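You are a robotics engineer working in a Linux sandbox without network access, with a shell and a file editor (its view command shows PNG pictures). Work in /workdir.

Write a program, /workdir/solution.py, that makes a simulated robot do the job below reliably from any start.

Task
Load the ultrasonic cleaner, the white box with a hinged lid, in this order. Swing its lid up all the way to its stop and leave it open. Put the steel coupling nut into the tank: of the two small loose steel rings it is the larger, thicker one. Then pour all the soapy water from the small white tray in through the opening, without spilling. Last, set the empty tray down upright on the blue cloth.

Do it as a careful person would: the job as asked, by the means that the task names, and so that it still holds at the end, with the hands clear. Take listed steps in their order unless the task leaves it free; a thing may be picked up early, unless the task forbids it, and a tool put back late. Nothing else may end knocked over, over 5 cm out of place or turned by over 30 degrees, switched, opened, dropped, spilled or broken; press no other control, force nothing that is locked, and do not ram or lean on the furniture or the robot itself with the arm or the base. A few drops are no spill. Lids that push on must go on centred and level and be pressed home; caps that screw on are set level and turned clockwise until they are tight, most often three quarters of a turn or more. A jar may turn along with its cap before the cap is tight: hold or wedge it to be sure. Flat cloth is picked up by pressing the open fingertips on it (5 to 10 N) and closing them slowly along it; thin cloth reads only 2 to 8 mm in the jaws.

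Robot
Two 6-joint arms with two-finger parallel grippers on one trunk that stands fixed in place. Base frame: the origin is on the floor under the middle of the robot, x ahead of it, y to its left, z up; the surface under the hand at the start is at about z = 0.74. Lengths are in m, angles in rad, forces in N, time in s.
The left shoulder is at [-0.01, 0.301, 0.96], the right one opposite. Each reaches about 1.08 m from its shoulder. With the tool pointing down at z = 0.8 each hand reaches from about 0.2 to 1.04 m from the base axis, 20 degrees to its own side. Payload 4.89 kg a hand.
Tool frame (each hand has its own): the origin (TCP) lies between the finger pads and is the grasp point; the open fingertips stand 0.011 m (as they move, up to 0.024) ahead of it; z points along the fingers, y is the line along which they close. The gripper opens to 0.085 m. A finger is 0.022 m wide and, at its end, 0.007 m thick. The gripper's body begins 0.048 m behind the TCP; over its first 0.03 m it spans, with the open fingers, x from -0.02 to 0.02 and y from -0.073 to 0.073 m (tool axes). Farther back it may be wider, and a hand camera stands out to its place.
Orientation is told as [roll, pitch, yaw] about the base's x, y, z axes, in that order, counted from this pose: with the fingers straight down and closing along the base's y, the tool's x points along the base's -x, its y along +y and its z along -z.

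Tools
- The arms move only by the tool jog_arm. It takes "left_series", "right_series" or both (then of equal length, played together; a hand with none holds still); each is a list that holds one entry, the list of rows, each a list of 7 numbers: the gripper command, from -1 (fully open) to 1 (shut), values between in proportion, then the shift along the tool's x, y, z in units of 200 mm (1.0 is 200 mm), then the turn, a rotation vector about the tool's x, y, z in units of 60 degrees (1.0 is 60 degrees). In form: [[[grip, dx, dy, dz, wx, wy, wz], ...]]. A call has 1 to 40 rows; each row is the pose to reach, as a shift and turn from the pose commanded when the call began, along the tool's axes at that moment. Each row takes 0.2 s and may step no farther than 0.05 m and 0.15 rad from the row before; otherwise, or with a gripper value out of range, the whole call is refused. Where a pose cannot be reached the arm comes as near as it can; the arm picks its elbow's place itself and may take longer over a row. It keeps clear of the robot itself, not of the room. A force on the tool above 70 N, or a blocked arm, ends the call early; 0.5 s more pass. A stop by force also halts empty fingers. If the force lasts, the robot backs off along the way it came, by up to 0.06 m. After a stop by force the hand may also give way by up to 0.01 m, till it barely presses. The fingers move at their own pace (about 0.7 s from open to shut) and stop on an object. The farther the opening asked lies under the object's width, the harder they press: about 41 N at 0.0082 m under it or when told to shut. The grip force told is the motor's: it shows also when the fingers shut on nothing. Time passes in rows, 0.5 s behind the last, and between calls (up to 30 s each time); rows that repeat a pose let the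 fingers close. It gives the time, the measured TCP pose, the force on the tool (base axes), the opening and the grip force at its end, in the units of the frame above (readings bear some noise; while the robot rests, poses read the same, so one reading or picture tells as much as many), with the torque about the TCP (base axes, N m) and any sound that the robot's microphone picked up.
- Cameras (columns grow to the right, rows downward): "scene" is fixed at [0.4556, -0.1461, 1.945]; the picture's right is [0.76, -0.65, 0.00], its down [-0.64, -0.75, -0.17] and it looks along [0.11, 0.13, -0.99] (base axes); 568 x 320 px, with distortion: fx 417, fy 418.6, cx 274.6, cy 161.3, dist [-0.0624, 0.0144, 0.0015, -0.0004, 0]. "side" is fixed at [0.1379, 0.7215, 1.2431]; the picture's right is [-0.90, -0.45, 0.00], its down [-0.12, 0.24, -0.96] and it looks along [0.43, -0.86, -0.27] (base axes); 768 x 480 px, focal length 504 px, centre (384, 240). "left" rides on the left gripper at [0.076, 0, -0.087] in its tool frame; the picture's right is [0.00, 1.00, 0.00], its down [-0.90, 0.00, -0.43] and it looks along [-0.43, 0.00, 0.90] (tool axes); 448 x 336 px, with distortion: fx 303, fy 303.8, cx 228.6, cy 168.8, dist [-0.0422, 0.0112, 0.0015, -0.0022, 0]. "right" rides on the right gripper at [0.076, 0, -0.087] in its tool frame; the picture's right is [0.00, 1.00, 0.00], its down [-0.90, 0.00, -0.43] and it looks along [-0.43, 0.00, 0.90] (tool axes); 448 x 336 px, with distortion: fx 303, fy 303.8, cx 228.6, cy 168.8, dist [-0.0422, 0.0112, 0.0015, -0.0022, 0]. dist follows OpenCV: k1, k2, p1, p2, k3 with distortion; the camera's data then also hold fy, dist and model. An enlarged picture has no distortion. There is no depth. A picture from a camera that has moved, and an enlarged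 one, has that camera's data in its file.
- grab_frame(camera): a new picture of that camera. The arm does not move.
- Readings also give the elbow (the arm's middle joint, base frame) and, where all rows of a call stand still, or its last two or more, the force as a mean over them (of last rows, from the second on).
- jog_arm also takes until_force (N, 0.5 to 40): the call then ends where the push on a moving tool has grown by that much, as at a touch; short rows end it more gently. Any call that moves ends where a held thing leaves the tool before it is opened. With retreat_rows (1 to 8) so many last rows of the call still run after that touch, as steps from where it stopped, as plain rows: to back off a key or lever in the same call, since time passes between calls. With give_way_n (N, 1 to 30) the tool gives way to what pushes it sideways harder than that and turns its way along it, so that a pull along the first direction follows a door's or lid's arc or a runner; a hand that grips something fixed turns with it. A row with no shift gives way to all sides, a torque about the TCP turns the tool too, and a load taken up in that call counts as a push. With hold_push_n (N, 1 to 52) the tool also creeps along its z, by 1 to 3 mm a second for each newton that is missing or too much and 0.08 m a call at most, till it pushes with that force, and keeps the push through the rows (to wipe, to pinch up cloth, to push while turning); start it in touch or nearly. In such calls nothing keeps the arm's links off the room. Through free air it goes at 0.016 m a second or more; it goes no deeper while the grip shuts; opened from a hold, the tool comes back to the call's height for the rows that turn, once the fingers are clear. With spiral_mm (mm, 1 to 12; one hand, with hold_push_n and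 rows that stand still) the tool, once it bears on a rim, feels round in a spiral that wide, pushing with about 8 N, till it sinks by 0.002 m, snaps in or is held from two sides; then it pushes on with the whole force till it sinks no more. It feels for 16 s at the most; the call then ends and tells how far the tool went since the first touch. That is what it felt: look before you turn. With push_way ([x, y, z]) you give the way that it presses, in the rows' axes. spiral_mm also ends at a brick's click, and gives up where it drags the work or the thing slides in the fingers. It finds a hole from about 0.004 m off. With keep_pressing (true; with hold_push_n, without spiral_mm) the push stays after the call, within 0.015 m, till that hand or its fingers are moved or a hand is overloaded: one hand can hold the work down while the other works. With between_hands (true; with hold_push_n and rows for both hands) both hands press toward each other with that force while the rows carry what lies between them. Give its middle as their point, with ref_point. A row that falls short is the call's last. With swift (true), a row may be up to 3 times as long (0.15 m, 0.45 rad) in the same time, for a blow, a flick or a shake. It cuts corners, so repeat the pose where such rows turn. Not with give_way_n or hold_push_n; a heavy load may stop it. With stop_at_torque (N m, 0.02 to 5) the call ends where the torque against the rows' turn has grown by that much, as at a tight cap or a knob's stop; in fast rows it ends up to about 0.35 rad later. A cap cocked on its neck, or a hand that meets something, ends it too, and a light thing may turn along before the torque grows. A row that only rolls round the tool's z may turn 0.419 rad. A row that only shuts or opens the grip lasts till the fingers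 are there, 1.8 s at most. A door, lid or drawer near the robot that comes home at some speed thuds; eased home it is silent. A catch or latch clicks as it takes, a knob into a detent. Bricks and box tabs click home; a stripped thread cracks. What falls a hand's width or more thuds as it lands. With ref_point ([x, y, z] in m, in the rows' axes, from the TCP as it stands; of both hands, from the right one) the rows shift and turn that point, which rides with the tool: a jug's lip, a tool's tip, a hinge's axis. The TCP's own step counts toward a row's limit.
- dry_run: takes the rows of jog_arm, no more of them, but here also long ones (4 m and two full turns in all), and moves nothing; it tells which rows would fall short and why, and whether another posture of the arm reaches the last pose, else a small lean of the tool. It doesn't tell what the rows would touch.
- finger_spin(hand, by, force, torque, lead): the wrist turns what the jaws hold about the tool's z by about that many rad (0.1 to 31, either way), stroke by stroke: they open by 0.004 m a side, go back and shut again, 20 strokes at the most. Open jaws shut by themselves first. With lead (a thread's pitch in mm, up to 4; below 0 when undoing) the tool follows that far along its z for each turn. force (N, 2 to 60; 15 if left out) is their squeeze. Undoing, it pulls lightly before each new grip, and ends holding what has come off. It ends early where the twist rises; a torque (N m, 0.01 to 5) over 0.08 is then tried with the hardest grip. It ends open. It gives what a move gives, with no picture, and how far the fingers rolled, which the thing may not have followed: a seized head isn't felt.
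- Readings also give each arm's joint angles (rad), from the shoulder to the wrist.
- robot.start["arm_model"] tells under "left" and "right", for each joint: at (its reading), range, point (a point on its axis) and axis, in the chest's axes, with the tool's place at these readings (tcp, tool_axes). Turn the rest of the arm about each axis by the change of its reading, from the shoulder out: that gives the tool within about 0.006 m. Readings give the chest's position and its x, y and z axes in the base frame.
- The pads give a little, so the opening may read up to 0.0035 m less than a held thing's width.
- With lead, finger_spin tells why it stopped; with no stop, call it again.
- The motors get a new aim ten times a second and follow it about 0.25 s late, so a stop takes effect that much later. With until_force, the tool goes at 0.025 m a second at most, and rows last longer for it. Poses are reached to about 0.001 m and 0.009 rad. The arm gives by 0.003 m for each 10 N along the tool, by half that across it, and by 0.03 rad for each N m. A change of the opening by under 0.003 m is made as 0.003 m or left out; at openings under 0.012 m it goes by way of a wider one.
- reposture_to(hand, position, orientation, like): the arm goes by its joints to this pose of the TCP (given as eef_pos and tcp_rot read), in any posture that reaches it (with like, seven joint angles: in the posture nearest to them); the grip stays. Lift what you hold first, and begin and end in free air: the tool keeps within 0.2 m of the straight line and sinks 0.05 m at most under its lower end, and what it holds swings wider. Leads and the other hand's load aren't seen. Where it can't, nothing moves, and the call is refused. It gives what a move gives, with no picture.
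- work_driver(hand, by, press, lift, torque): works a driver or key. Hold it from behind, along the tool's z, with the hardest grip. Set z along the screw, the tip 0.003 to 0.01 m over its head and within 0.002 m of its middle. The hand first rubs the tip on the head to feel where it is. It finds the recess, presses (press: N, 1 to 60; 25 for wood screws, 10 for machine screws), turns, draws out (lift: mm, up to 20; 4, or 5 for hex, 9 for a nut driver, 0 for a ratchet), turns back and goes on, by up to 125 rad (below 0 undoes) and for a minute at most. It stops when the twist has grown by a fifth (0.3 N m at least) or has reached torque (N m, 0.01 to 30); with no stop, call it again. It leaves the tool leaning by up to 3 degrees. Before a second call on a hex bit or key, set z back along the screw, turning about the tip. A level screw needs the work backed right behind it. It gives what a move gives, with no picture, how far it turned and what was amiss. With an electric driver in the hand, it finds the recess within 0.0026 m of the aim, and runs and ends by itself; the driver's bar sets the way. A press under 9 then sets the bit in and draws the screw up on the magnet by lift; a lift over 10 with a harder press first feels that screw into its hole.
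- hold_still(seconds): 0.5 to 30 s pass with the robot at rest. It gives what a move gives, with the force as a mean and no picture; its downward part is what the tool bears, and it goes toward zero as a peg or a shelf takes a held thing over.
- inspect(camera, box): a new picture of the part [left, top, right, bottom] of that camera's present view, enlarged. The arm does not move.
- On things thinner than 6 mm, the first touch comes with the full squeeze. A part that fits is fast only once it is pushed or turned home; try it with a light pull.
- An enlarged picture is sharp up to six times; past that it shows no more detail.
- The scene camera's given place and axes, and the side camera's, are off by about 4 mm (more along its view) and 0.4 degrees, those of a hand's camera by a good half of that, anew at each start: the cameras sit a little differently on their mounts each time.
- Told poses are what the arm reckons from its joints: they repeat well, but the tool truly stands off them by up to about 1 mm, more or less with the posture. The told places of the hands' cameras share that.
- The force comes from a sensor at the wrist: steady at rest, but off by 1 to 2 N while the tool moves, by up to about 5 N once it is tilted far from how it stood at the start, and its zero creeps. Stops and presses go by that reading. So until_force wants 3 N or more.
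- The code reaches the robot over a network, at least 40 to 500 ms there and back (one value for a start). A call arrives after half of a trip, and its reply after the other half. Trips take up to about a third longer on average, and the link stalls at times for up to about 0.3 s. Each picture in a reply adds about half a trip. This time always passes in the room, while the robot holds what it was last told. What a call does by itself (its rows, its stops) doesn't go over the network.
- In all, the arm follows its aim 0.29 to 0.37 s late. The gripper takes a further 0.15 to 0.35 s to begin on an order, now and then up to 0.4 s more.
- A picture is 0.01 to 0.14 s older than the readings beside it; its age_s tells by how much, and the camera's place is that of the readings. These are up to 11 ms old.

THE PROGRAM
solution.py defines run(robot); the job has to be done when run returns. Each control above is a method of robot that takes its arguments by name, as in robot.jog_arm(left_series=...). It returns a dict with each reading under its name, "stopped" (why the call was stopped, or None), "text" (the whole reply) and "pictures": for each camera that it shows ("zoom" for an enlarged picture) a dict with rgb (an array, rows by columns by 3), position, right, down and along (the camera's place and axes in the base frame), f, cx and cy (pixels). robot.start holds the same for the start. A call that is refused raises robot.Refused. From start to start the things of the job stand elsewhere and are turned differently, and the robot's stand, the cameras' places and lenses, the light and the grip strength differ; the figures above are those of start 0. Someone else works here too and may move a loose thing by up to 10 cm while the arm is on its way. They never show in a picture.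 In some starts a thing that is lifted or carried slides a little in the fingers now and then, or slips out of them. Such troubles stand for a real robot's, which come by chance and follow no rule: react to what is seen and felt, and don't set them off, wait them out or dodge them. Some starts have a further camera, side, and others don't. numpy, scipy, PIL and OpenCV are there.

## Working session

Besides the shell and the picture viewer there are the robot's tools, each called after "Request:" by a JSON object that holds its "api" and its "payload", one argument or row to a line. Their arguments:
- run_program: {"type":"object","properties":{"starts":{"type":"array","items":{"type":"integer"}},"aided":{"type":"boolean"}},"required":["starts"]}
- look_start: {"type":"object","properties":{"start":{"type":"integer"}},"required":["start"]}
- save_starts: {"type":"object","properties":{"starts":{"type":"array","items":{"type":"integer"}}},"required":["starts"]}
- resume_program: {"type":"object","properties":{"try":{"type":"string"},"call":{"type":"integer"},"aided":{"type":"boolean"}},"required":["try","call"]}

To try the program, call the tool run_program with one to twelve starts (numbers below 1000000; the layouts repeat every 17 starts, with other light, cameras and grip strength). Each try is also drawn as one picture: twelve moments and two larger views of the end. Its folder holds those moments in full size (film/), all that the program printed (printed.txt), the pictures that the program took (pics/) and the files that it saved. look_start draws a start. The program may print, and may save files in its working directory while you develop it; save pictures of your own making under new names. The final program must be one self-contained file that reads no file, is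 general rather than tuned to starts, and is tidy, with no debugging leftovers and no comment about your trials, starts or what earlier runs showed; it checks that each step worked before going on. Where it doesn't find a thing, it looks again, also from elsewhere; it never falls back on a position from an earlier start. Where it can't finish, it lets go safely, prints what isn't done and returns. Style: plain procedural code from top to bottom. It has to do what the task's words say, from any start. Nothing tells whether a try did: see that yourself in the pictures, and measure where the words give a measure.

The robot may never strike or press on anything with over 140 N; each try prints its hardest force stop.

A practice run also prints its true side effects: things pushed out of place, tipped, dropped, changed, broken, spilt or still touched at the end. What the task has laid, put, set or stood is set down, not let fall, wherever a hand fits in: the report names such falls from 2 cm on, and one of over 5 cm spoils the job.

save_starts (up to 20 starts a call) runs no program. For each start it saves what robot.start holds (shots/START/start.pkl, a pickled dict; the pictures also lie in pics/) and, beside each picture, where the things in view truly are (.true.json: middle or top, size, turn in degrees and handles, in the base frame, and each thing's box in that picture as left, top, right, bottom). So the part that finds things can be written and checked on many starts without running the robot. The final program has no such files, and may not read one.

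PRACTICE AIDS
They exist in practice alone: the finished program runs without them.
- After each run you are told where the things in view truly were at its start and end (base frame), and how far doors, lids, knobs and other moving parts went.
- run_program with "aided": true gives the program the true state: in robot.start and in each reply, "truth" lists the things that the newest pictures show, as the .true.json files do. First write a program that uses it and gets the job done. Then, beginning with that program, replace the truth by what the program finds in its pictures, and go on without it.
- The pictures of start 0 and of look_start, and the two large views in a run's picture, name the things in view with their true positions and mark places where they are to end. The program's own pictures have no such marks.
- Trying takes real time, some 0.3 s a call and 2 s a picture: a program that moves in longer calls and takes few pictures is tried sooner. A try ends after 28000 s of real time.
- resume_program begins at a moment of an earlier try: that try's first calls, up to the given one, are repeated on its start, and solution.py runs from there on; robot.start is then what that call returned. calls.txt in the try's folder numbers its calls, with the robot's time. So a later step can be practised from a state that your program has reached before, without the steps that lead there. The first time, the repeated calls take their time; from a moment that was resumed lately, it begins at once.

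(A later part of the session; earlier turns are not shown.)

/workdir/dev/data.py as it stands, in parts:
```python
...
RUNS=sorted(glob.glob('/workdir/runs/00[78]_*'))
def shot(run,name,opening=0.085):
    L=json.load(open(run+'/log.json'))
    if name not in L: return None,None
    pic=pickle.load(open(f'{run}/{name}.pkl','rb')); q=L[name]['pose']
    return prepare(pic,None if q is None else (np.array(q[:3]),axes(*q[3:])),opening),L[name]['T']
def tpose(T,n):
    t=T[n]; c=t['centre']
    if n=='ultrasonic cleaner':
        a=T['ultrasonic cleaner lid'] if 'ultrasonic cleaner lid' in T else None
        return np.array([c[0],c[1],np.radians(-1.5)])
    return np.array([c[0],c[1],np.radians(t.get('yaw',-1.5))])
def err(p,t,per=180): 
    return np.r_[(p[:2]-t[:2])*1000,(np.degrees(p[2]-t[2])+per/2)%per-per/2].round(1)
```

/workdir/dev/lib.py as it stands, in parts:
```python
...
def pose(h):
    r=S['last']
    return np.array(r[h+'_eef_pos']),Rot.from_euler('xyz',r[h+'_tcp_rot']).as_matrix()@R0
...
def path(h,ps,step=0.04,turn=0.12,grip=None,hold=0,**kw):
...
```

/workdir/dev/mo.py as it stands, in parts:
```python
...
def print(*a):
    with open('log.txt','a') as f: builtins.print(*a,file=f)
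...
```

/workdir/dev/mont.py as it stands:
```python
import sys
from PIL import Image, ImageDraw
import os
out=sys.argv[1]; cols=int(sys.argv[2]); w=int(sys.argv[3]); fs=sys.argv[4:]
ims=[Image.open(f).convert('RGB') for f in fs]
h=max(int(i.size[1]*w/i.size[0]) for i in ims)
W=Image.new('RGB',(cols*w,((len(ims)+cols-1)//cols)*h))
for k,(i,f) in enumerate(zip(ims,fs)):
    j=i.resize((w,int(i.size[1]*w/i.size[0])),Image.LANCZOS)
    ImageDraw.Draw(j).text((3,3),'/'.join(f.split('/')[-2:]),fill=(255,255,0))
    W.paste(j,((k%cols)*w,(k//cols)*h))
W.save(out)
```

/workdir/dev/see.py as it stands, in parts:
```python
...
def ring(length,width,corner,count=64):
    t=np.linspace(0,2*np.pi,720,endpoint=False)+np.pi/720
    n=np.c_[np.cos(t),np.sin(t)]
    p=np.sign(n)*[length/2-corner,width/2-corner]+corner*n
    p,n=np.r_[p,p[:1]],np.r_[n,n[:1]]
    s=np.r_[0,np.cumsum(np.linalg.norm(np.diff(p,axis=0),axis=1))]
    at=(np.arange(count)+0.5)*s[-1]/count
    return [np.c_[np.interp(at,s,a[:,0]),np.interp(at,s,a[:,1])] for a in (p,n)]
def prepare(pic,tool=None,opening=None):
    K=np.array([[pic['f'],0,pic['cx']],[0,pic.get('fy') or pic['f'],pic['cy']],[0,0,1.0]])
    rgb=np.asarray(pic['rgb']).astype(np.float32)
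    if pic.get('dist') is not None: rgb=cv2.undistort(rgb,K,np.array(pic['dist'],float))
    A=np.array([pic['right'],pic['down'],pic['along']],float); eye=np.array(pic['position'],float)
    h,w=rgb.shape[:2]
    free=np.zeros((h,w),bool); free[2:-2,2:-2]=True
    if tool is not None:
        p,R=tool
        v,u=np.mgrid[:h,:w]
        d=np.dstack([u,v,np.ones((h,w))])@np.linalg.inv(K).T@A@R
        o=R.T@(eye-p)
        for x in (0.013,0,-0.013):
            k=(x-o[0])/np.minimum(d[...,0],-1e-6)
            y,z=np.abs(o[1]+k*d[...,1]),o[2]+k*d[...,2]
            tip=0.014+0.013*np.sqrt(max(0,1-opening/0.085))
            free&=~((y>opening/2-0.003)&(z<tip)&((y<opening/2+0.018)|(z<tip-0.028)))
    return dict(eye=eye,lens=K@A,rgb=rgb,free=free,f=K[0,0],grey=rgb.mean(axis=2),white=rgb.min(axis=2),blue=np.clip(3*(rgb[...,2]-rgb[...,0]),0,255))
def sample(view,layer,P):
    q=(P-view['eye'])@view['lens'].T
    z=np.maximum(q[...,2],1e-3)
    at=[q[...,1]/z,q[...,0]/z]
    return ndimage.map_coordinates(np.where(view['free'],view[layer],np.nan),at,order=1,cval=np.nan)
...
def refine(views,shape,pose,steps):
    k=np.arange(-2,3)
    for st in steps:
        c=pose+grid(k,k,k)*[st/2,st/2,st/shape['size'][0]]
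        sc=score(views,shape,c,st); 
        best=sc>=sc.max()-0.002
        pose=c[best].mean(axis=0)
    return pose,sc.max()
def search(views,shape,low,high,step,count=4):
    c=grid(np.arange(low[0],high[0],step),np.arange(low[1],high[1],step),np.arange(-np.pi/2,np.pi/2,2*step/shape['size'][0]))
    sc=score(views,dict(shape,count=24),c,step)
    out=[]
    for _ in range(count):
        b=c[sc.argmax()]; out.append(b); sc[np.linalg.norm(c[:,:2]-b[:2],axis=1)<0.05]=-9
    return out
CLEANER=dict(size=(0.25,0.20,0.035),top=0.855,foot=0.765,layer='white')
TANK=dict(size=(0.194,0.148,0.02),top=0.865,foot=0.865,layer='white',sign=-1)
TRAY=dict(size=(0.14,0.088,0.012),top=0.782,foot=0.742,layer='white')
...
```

```bash
cd /workdir; sed -i "s/white=rgb.min(axis=2),/white=np.clip(rgb.min(axis=2)-1.5*np.clip(rgb[...,2]-rgb[...,0],0,None),0,None),/" dev/see.py; cat > /tmp/t7.py <<'E'
import sys,time; sys.path.insert(0,'/workdir/dev')
from data import *
from scipy.optimize import least_squares
R9=sorted(glob.glob('/workdir/runs/009*'))
def found_edges(v,sh,pose,sign=1):
    p,n=ring(*sh['size'],96); c,s=np.cos(pose[2]),np.sin(pose[2]); R=np.array([[c,-s],[s,c]])
    P=np.c_[pose[:2]+p@R.T,np.full(len(p),sh['top'])]; N=np.c_[n@R.T,0*p[:,0]]
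    facing=((v['eye']-P)*N).sum(1)>0; P[facing,2]=sh['foot']
    d=np.arange(-0.012,0.012,0.00025)
    prof=sample(v,'white',P[:,None]+d[None,:,None]*N[:,None])
    g=-sign*ndimage.gaussian_filter1d(prof,3,axis=1,order=1)
    ok=~np.isnan(g).any(1); g=np.nan_to_num(g); ok&=g.max(1)>4
    return p,n,d[g.argmax(1)],ok,facing
for label,cases,sh,n,sign in (('cleaner top',[(r,k,.085) for r in R9 for k in ('c0','c1','c2')],dict(CLEANER,size=(0.246,0.193,0.03),top=0.862,foot=0.862),'ultrasonic cleaner',1),
   ('c1',[(r,'c1',.085) for r in RUNS],dict(CLEANER,size=(0.246,0.193,0.03),top=0.862,foot=0.765),'ultrasonic cleaner',1),
   ('open',[(r,'n10',.04) for r in RUNS],dict(CLEANER,size=(0.246,0.193,0.03),top=0.862,foot=0.765),'ultrasonic cleaner',1),
   ('tank',[(r,'n10',.04) for r in RUNS],TANK,'ultrasonic cleaner',-1),
   ('tray',[(r,'t1_0',.085) for r in RUNS],TRAY,'soapy water tray',1),('tray2',[(r,'t2_0',.035) for r in RUNS],TRAY,'soapy water tray',1)):
    print(label); A=[]
    for run,name,op in cases:
        v,T=shot(run,name,op)
        if v is None: continue
        t=tpose(T,n)
        if n=='soapy water tray': t[2]=(t[2]+np.pi/2)%np.pi-np.pi/2
        p,nn,d,ok,fac=found_edges(v,sh,t,sign)
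        sides=[(nn[:,0]<-0.99),(nn[:,0]>0.99),(nn[:,1]>0.99),(nn[:,1]<-0.99),(np.abs(nn).min(1)>0.5)&(nn[:,0]<0),(np.abs(nn).min(1)>0.5)&(nn[:,0]>0)]
        A.append([np.median(d[m&ok])*1000 if (m&ok).any() else np.nan for m in sides])
    A=np.array(A); print(' front back left right fcorner bcorner'); 
    if len(A)<10: print(A.round(1))
    print(np.nanmean(A,0).round(1),np.nanstd(A,0).round(1))
E
python /tmp/t7.py 2>&1 | grep -v -i warn; python dev/mont.py /tmp/m.png 3 448 runs/009_start{17,23}/c{0,1,2}.png
```

```text
  print(np.nanmean(A,0).round(1),np.nanstd(A,0).round(1))
  var = nanvar(a, axis=axis, dtype=dtype, out=out, ddof=ddof,
cleaner top
 front back left right fcorner bcorner
[[ 2.8  2.5  0.3  3.8  3.5  5. ]
 [ 2.3  2.3  0.   3.8  3.6  5. ]
 [ 3.   3.3  0.   4.   3.6  5.4]
 [ 3.  -3.7 -2.5  2.3  2.3  0.1]
 [ 2.8 -3.7 -2.5  2.5  2.4  0.8]
 [ 3.8 -4.5 -2.7  1.8  2.3 -2. ]
 [ 2.   0.5 -1.7  3.3  2.3  3.4]
 [ 1.8  0.  -1.7  3.5  2.4  3.8]
 [ 2.3  0.5 -1.9  3.3  2.1  2.8]]
[ 2.6 -0.3 -1.4  3.1  2.7  2.7] [0.6 2.8 1.1 0.7 0.6 2.4]
c1
 front back left right fcorner bcorner
[ 6.1  0.1 -1.6  3.3  5.1  0.2] [5.5 3.  1.9 2.  1.4 2.6]
open
 front back left right fcorner bcorner
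[ 0.2  nan -1.4  1.9  2.1  1.7] [2.5 nan 2.1 2.1 2.4 1.8]
tank
 front back left right fcorner bcorner
[-0.5  0.1 -1.5  0.1 -1.3 -1.1] [2.2 1.9 2.9 2.5 2.4 2.3]
tray
 front back left right fcorner bcorner
[ nan -0.9 -0.3  0.2  0.8 -1.1] [nan 1.5 1.7 1.7 1.7 1.4]
tray2
 front back left right fcorner bcorner
[ nan -2.1 -0.5 -0.7  nan -2.3] [nan 3.3 2.  2.  nan 2.5]
```

View /tmp/m.png

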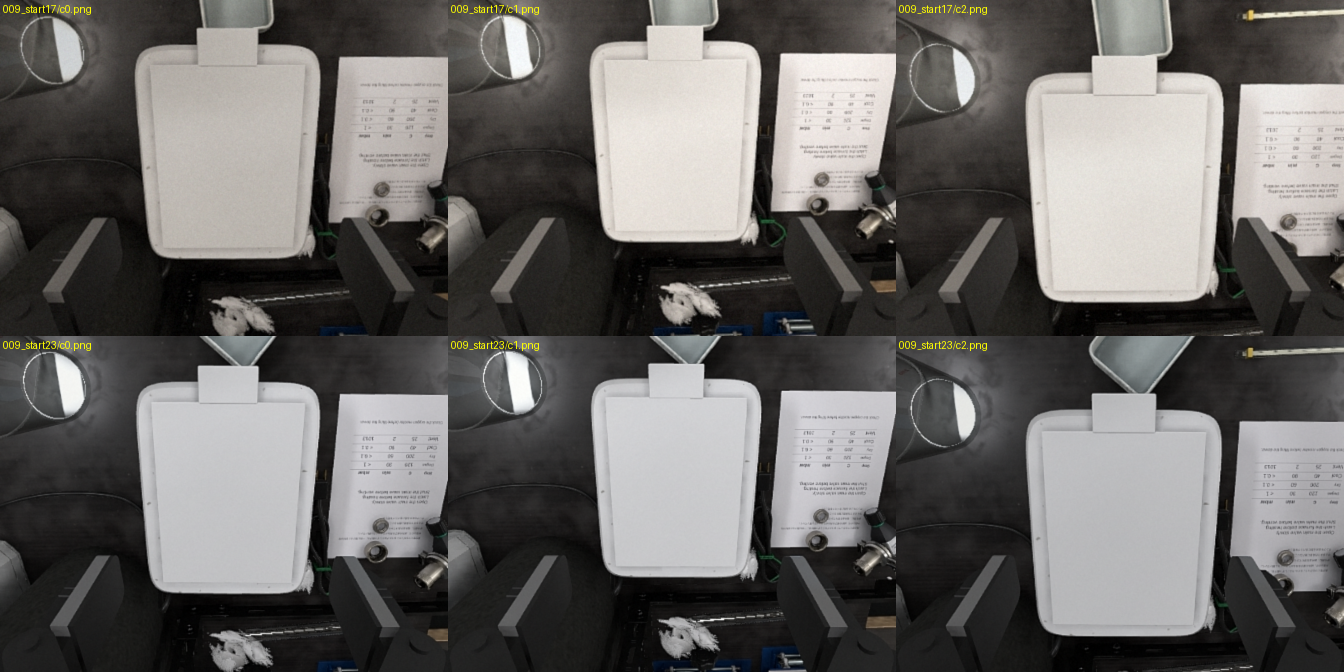

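```bash
cd /workdir; cat > /tmp/t8.py <<'E'
import sys,time,re; sys.path.insert(0,'/workdir/dev')
from data import *
for run in RUNS:
    line=run[-12:]
    for name in ('t1_0','t11'):
        v,T=shot(run,name)
        if v is None or 'soapy water tray' not in T: continue
        t=tpose(T,'soapy water tray')
        p,s=refine([v],TRAY,search([v],TRAY,t[:2]-0.117,t[:2]+0.12,0.01)[0],[0.01,0.006,0.003,0.0015])
        c,s_=np.cos(p[2]),np.sin(p[2]); R=np.array([[c,-s_],[s_,c]])
        v['tint']=np.log((v['rgb'][...,1]+v['rgb'][...,2]+1)/(2*v['rgb'][...,0]+1))
        rim=np.c_[p[:2]+ring(0.137,0.085,0.011)[0]@R.T,np.full(64,0.782)]
        ins=np.c_[p[:2]+ring(0.09,0.045,0.011)[0]@R.T,np.full(64,0.76)]
        line+=f' | {err(p,t)} {s:.2f} tint {np.nanmedian(sample(v,"tint",ins))-np.nanmedian(sample(v,"tint",rim)):.3f}'
    try:
        L=open(run+'/log.txt').read().split('\n')
        F=lambda l: re.search(r' F (\[.*?\]) T (\[.*?\])',l).group(1,2)
        i6=[i for i,l in enumerate(L) if l.startswith('INHAND t6')][0]; i7=[i for i,l in enumerate(L) if l.startswith('INHAND t7')][0]; i4=[i for i,l in enumerate(L) if l.startswith('INHAND t4 ')][0]
        line+=f' {F(L[i4-3])[0]} {F(L[i6-1])[0]} {F(L[i7-1])[0]}'
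    except Exception as e: pass
    print(line)
E
python /tmp/t8.py
```

```text
s/007_start1 | [ 0.8 -1.   0. ] 0.91 tint 0.058 | [ 1.6 -1.3 -0.4] 0.99 tint -0.041
/007_start11 | [-1.  -0.2  0.1] 0.84 tint 0.058 | [-1.5 -0.1 -0.2] 1.00 tint -0.022
s/007_start2 | [-1.  -0.1  0.1] 0.81 tint 0.049 | [-0.7 -1.2 -0. ] 1.00 tint -0.015
s/007_start3 | [-2.5  0.5  0.3] 1.00 tint 0.059 | [-3.2  0.9  0.4] 1.00 tint 0.004
s/007_start5 | [ 1.8 -3.   0.6] 0.83 tint 0.065 | [ 2.3 -3.   0.4] 0.99 tint 0.001
s/007_start6 | [ 0.5 -2.5  0.1] 0.87 tint 0.065
/008_start10 | [ 1.5 -0.6 -0.2] 0.89 tint 0.050 | [ 1.3 -0.6 -0.7] 1.00 tint -0.036 [0.6, 0.4, 2.9] [2.9, -0.5, -0.4] [3.0, -0.7, 1.1]
/008_start12 | [-1.5  0.5 -0.5] 1.00 tint 0.049 | [-1.3  1.4  0.1] 1.00 tint -0.030 [-1.0, -0.4, 0.3] [-1.2, 0.1, -1.5] [-0.7, -0.1, -0.3]
/008_start13 | [ 2.7 -2.4 -0.2] 1.00 tint 0.052 | [ 4.  -0.2  0.4] 1.00 tint -0.021 [1.1, 0.3, -0.9] [0.5, 0.2, -2.3] [0.6, 0.7, -1.1]
/008_start14 | [-0.2 -0.7 -0.1] 1.00 tint 0.060 | [ 0.3 -2.2  0.5] 1.00 tint 0.001 [0.0, -1.1, 1.5] [-0.4, -0.5, -1.2] [-0.1, -0.6, 0.8]
s/008_start4 | [ 1.  -1.5 -0.2] 0.85 tint 0.041 | [ 1.  -1.8 -0.1] 1.00 tint -0.024 [0.6, 0.2, 0.0] [-0.3, 0.4, -1.3] [0.3, -0.2, -0.1]
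s/008_start7 | [ 0.5  0.5 -0.2] 0.85 tint 0.032 | [-1.7  1.8  0. ] 1.00 tint -0.049 [0.3, -1.3, 0.1] [-0.2, -1.1, -1.6] [0.1, -1.4, -0.4]
s/008_start8 | [-0.8 -3.   0.5] 1.00 tint 0.052 | [ 0.3 -2.5 -0.1] 1.00 tint -0.029 [0.2, -0.8, 0.7] [0.2, 0.9, -1.4] [0.2, 1.0, 0.8]
s/008_start9 | [-0.7  2.   0.2] 0.98 tint 0.053 | [-2.2  1.3 -0. ] 1.00 tint -0.009 [1.1, -0.4, 1.8] [0.2, -1.3, -2.2] [0.7, -1.1, -1.1]
```

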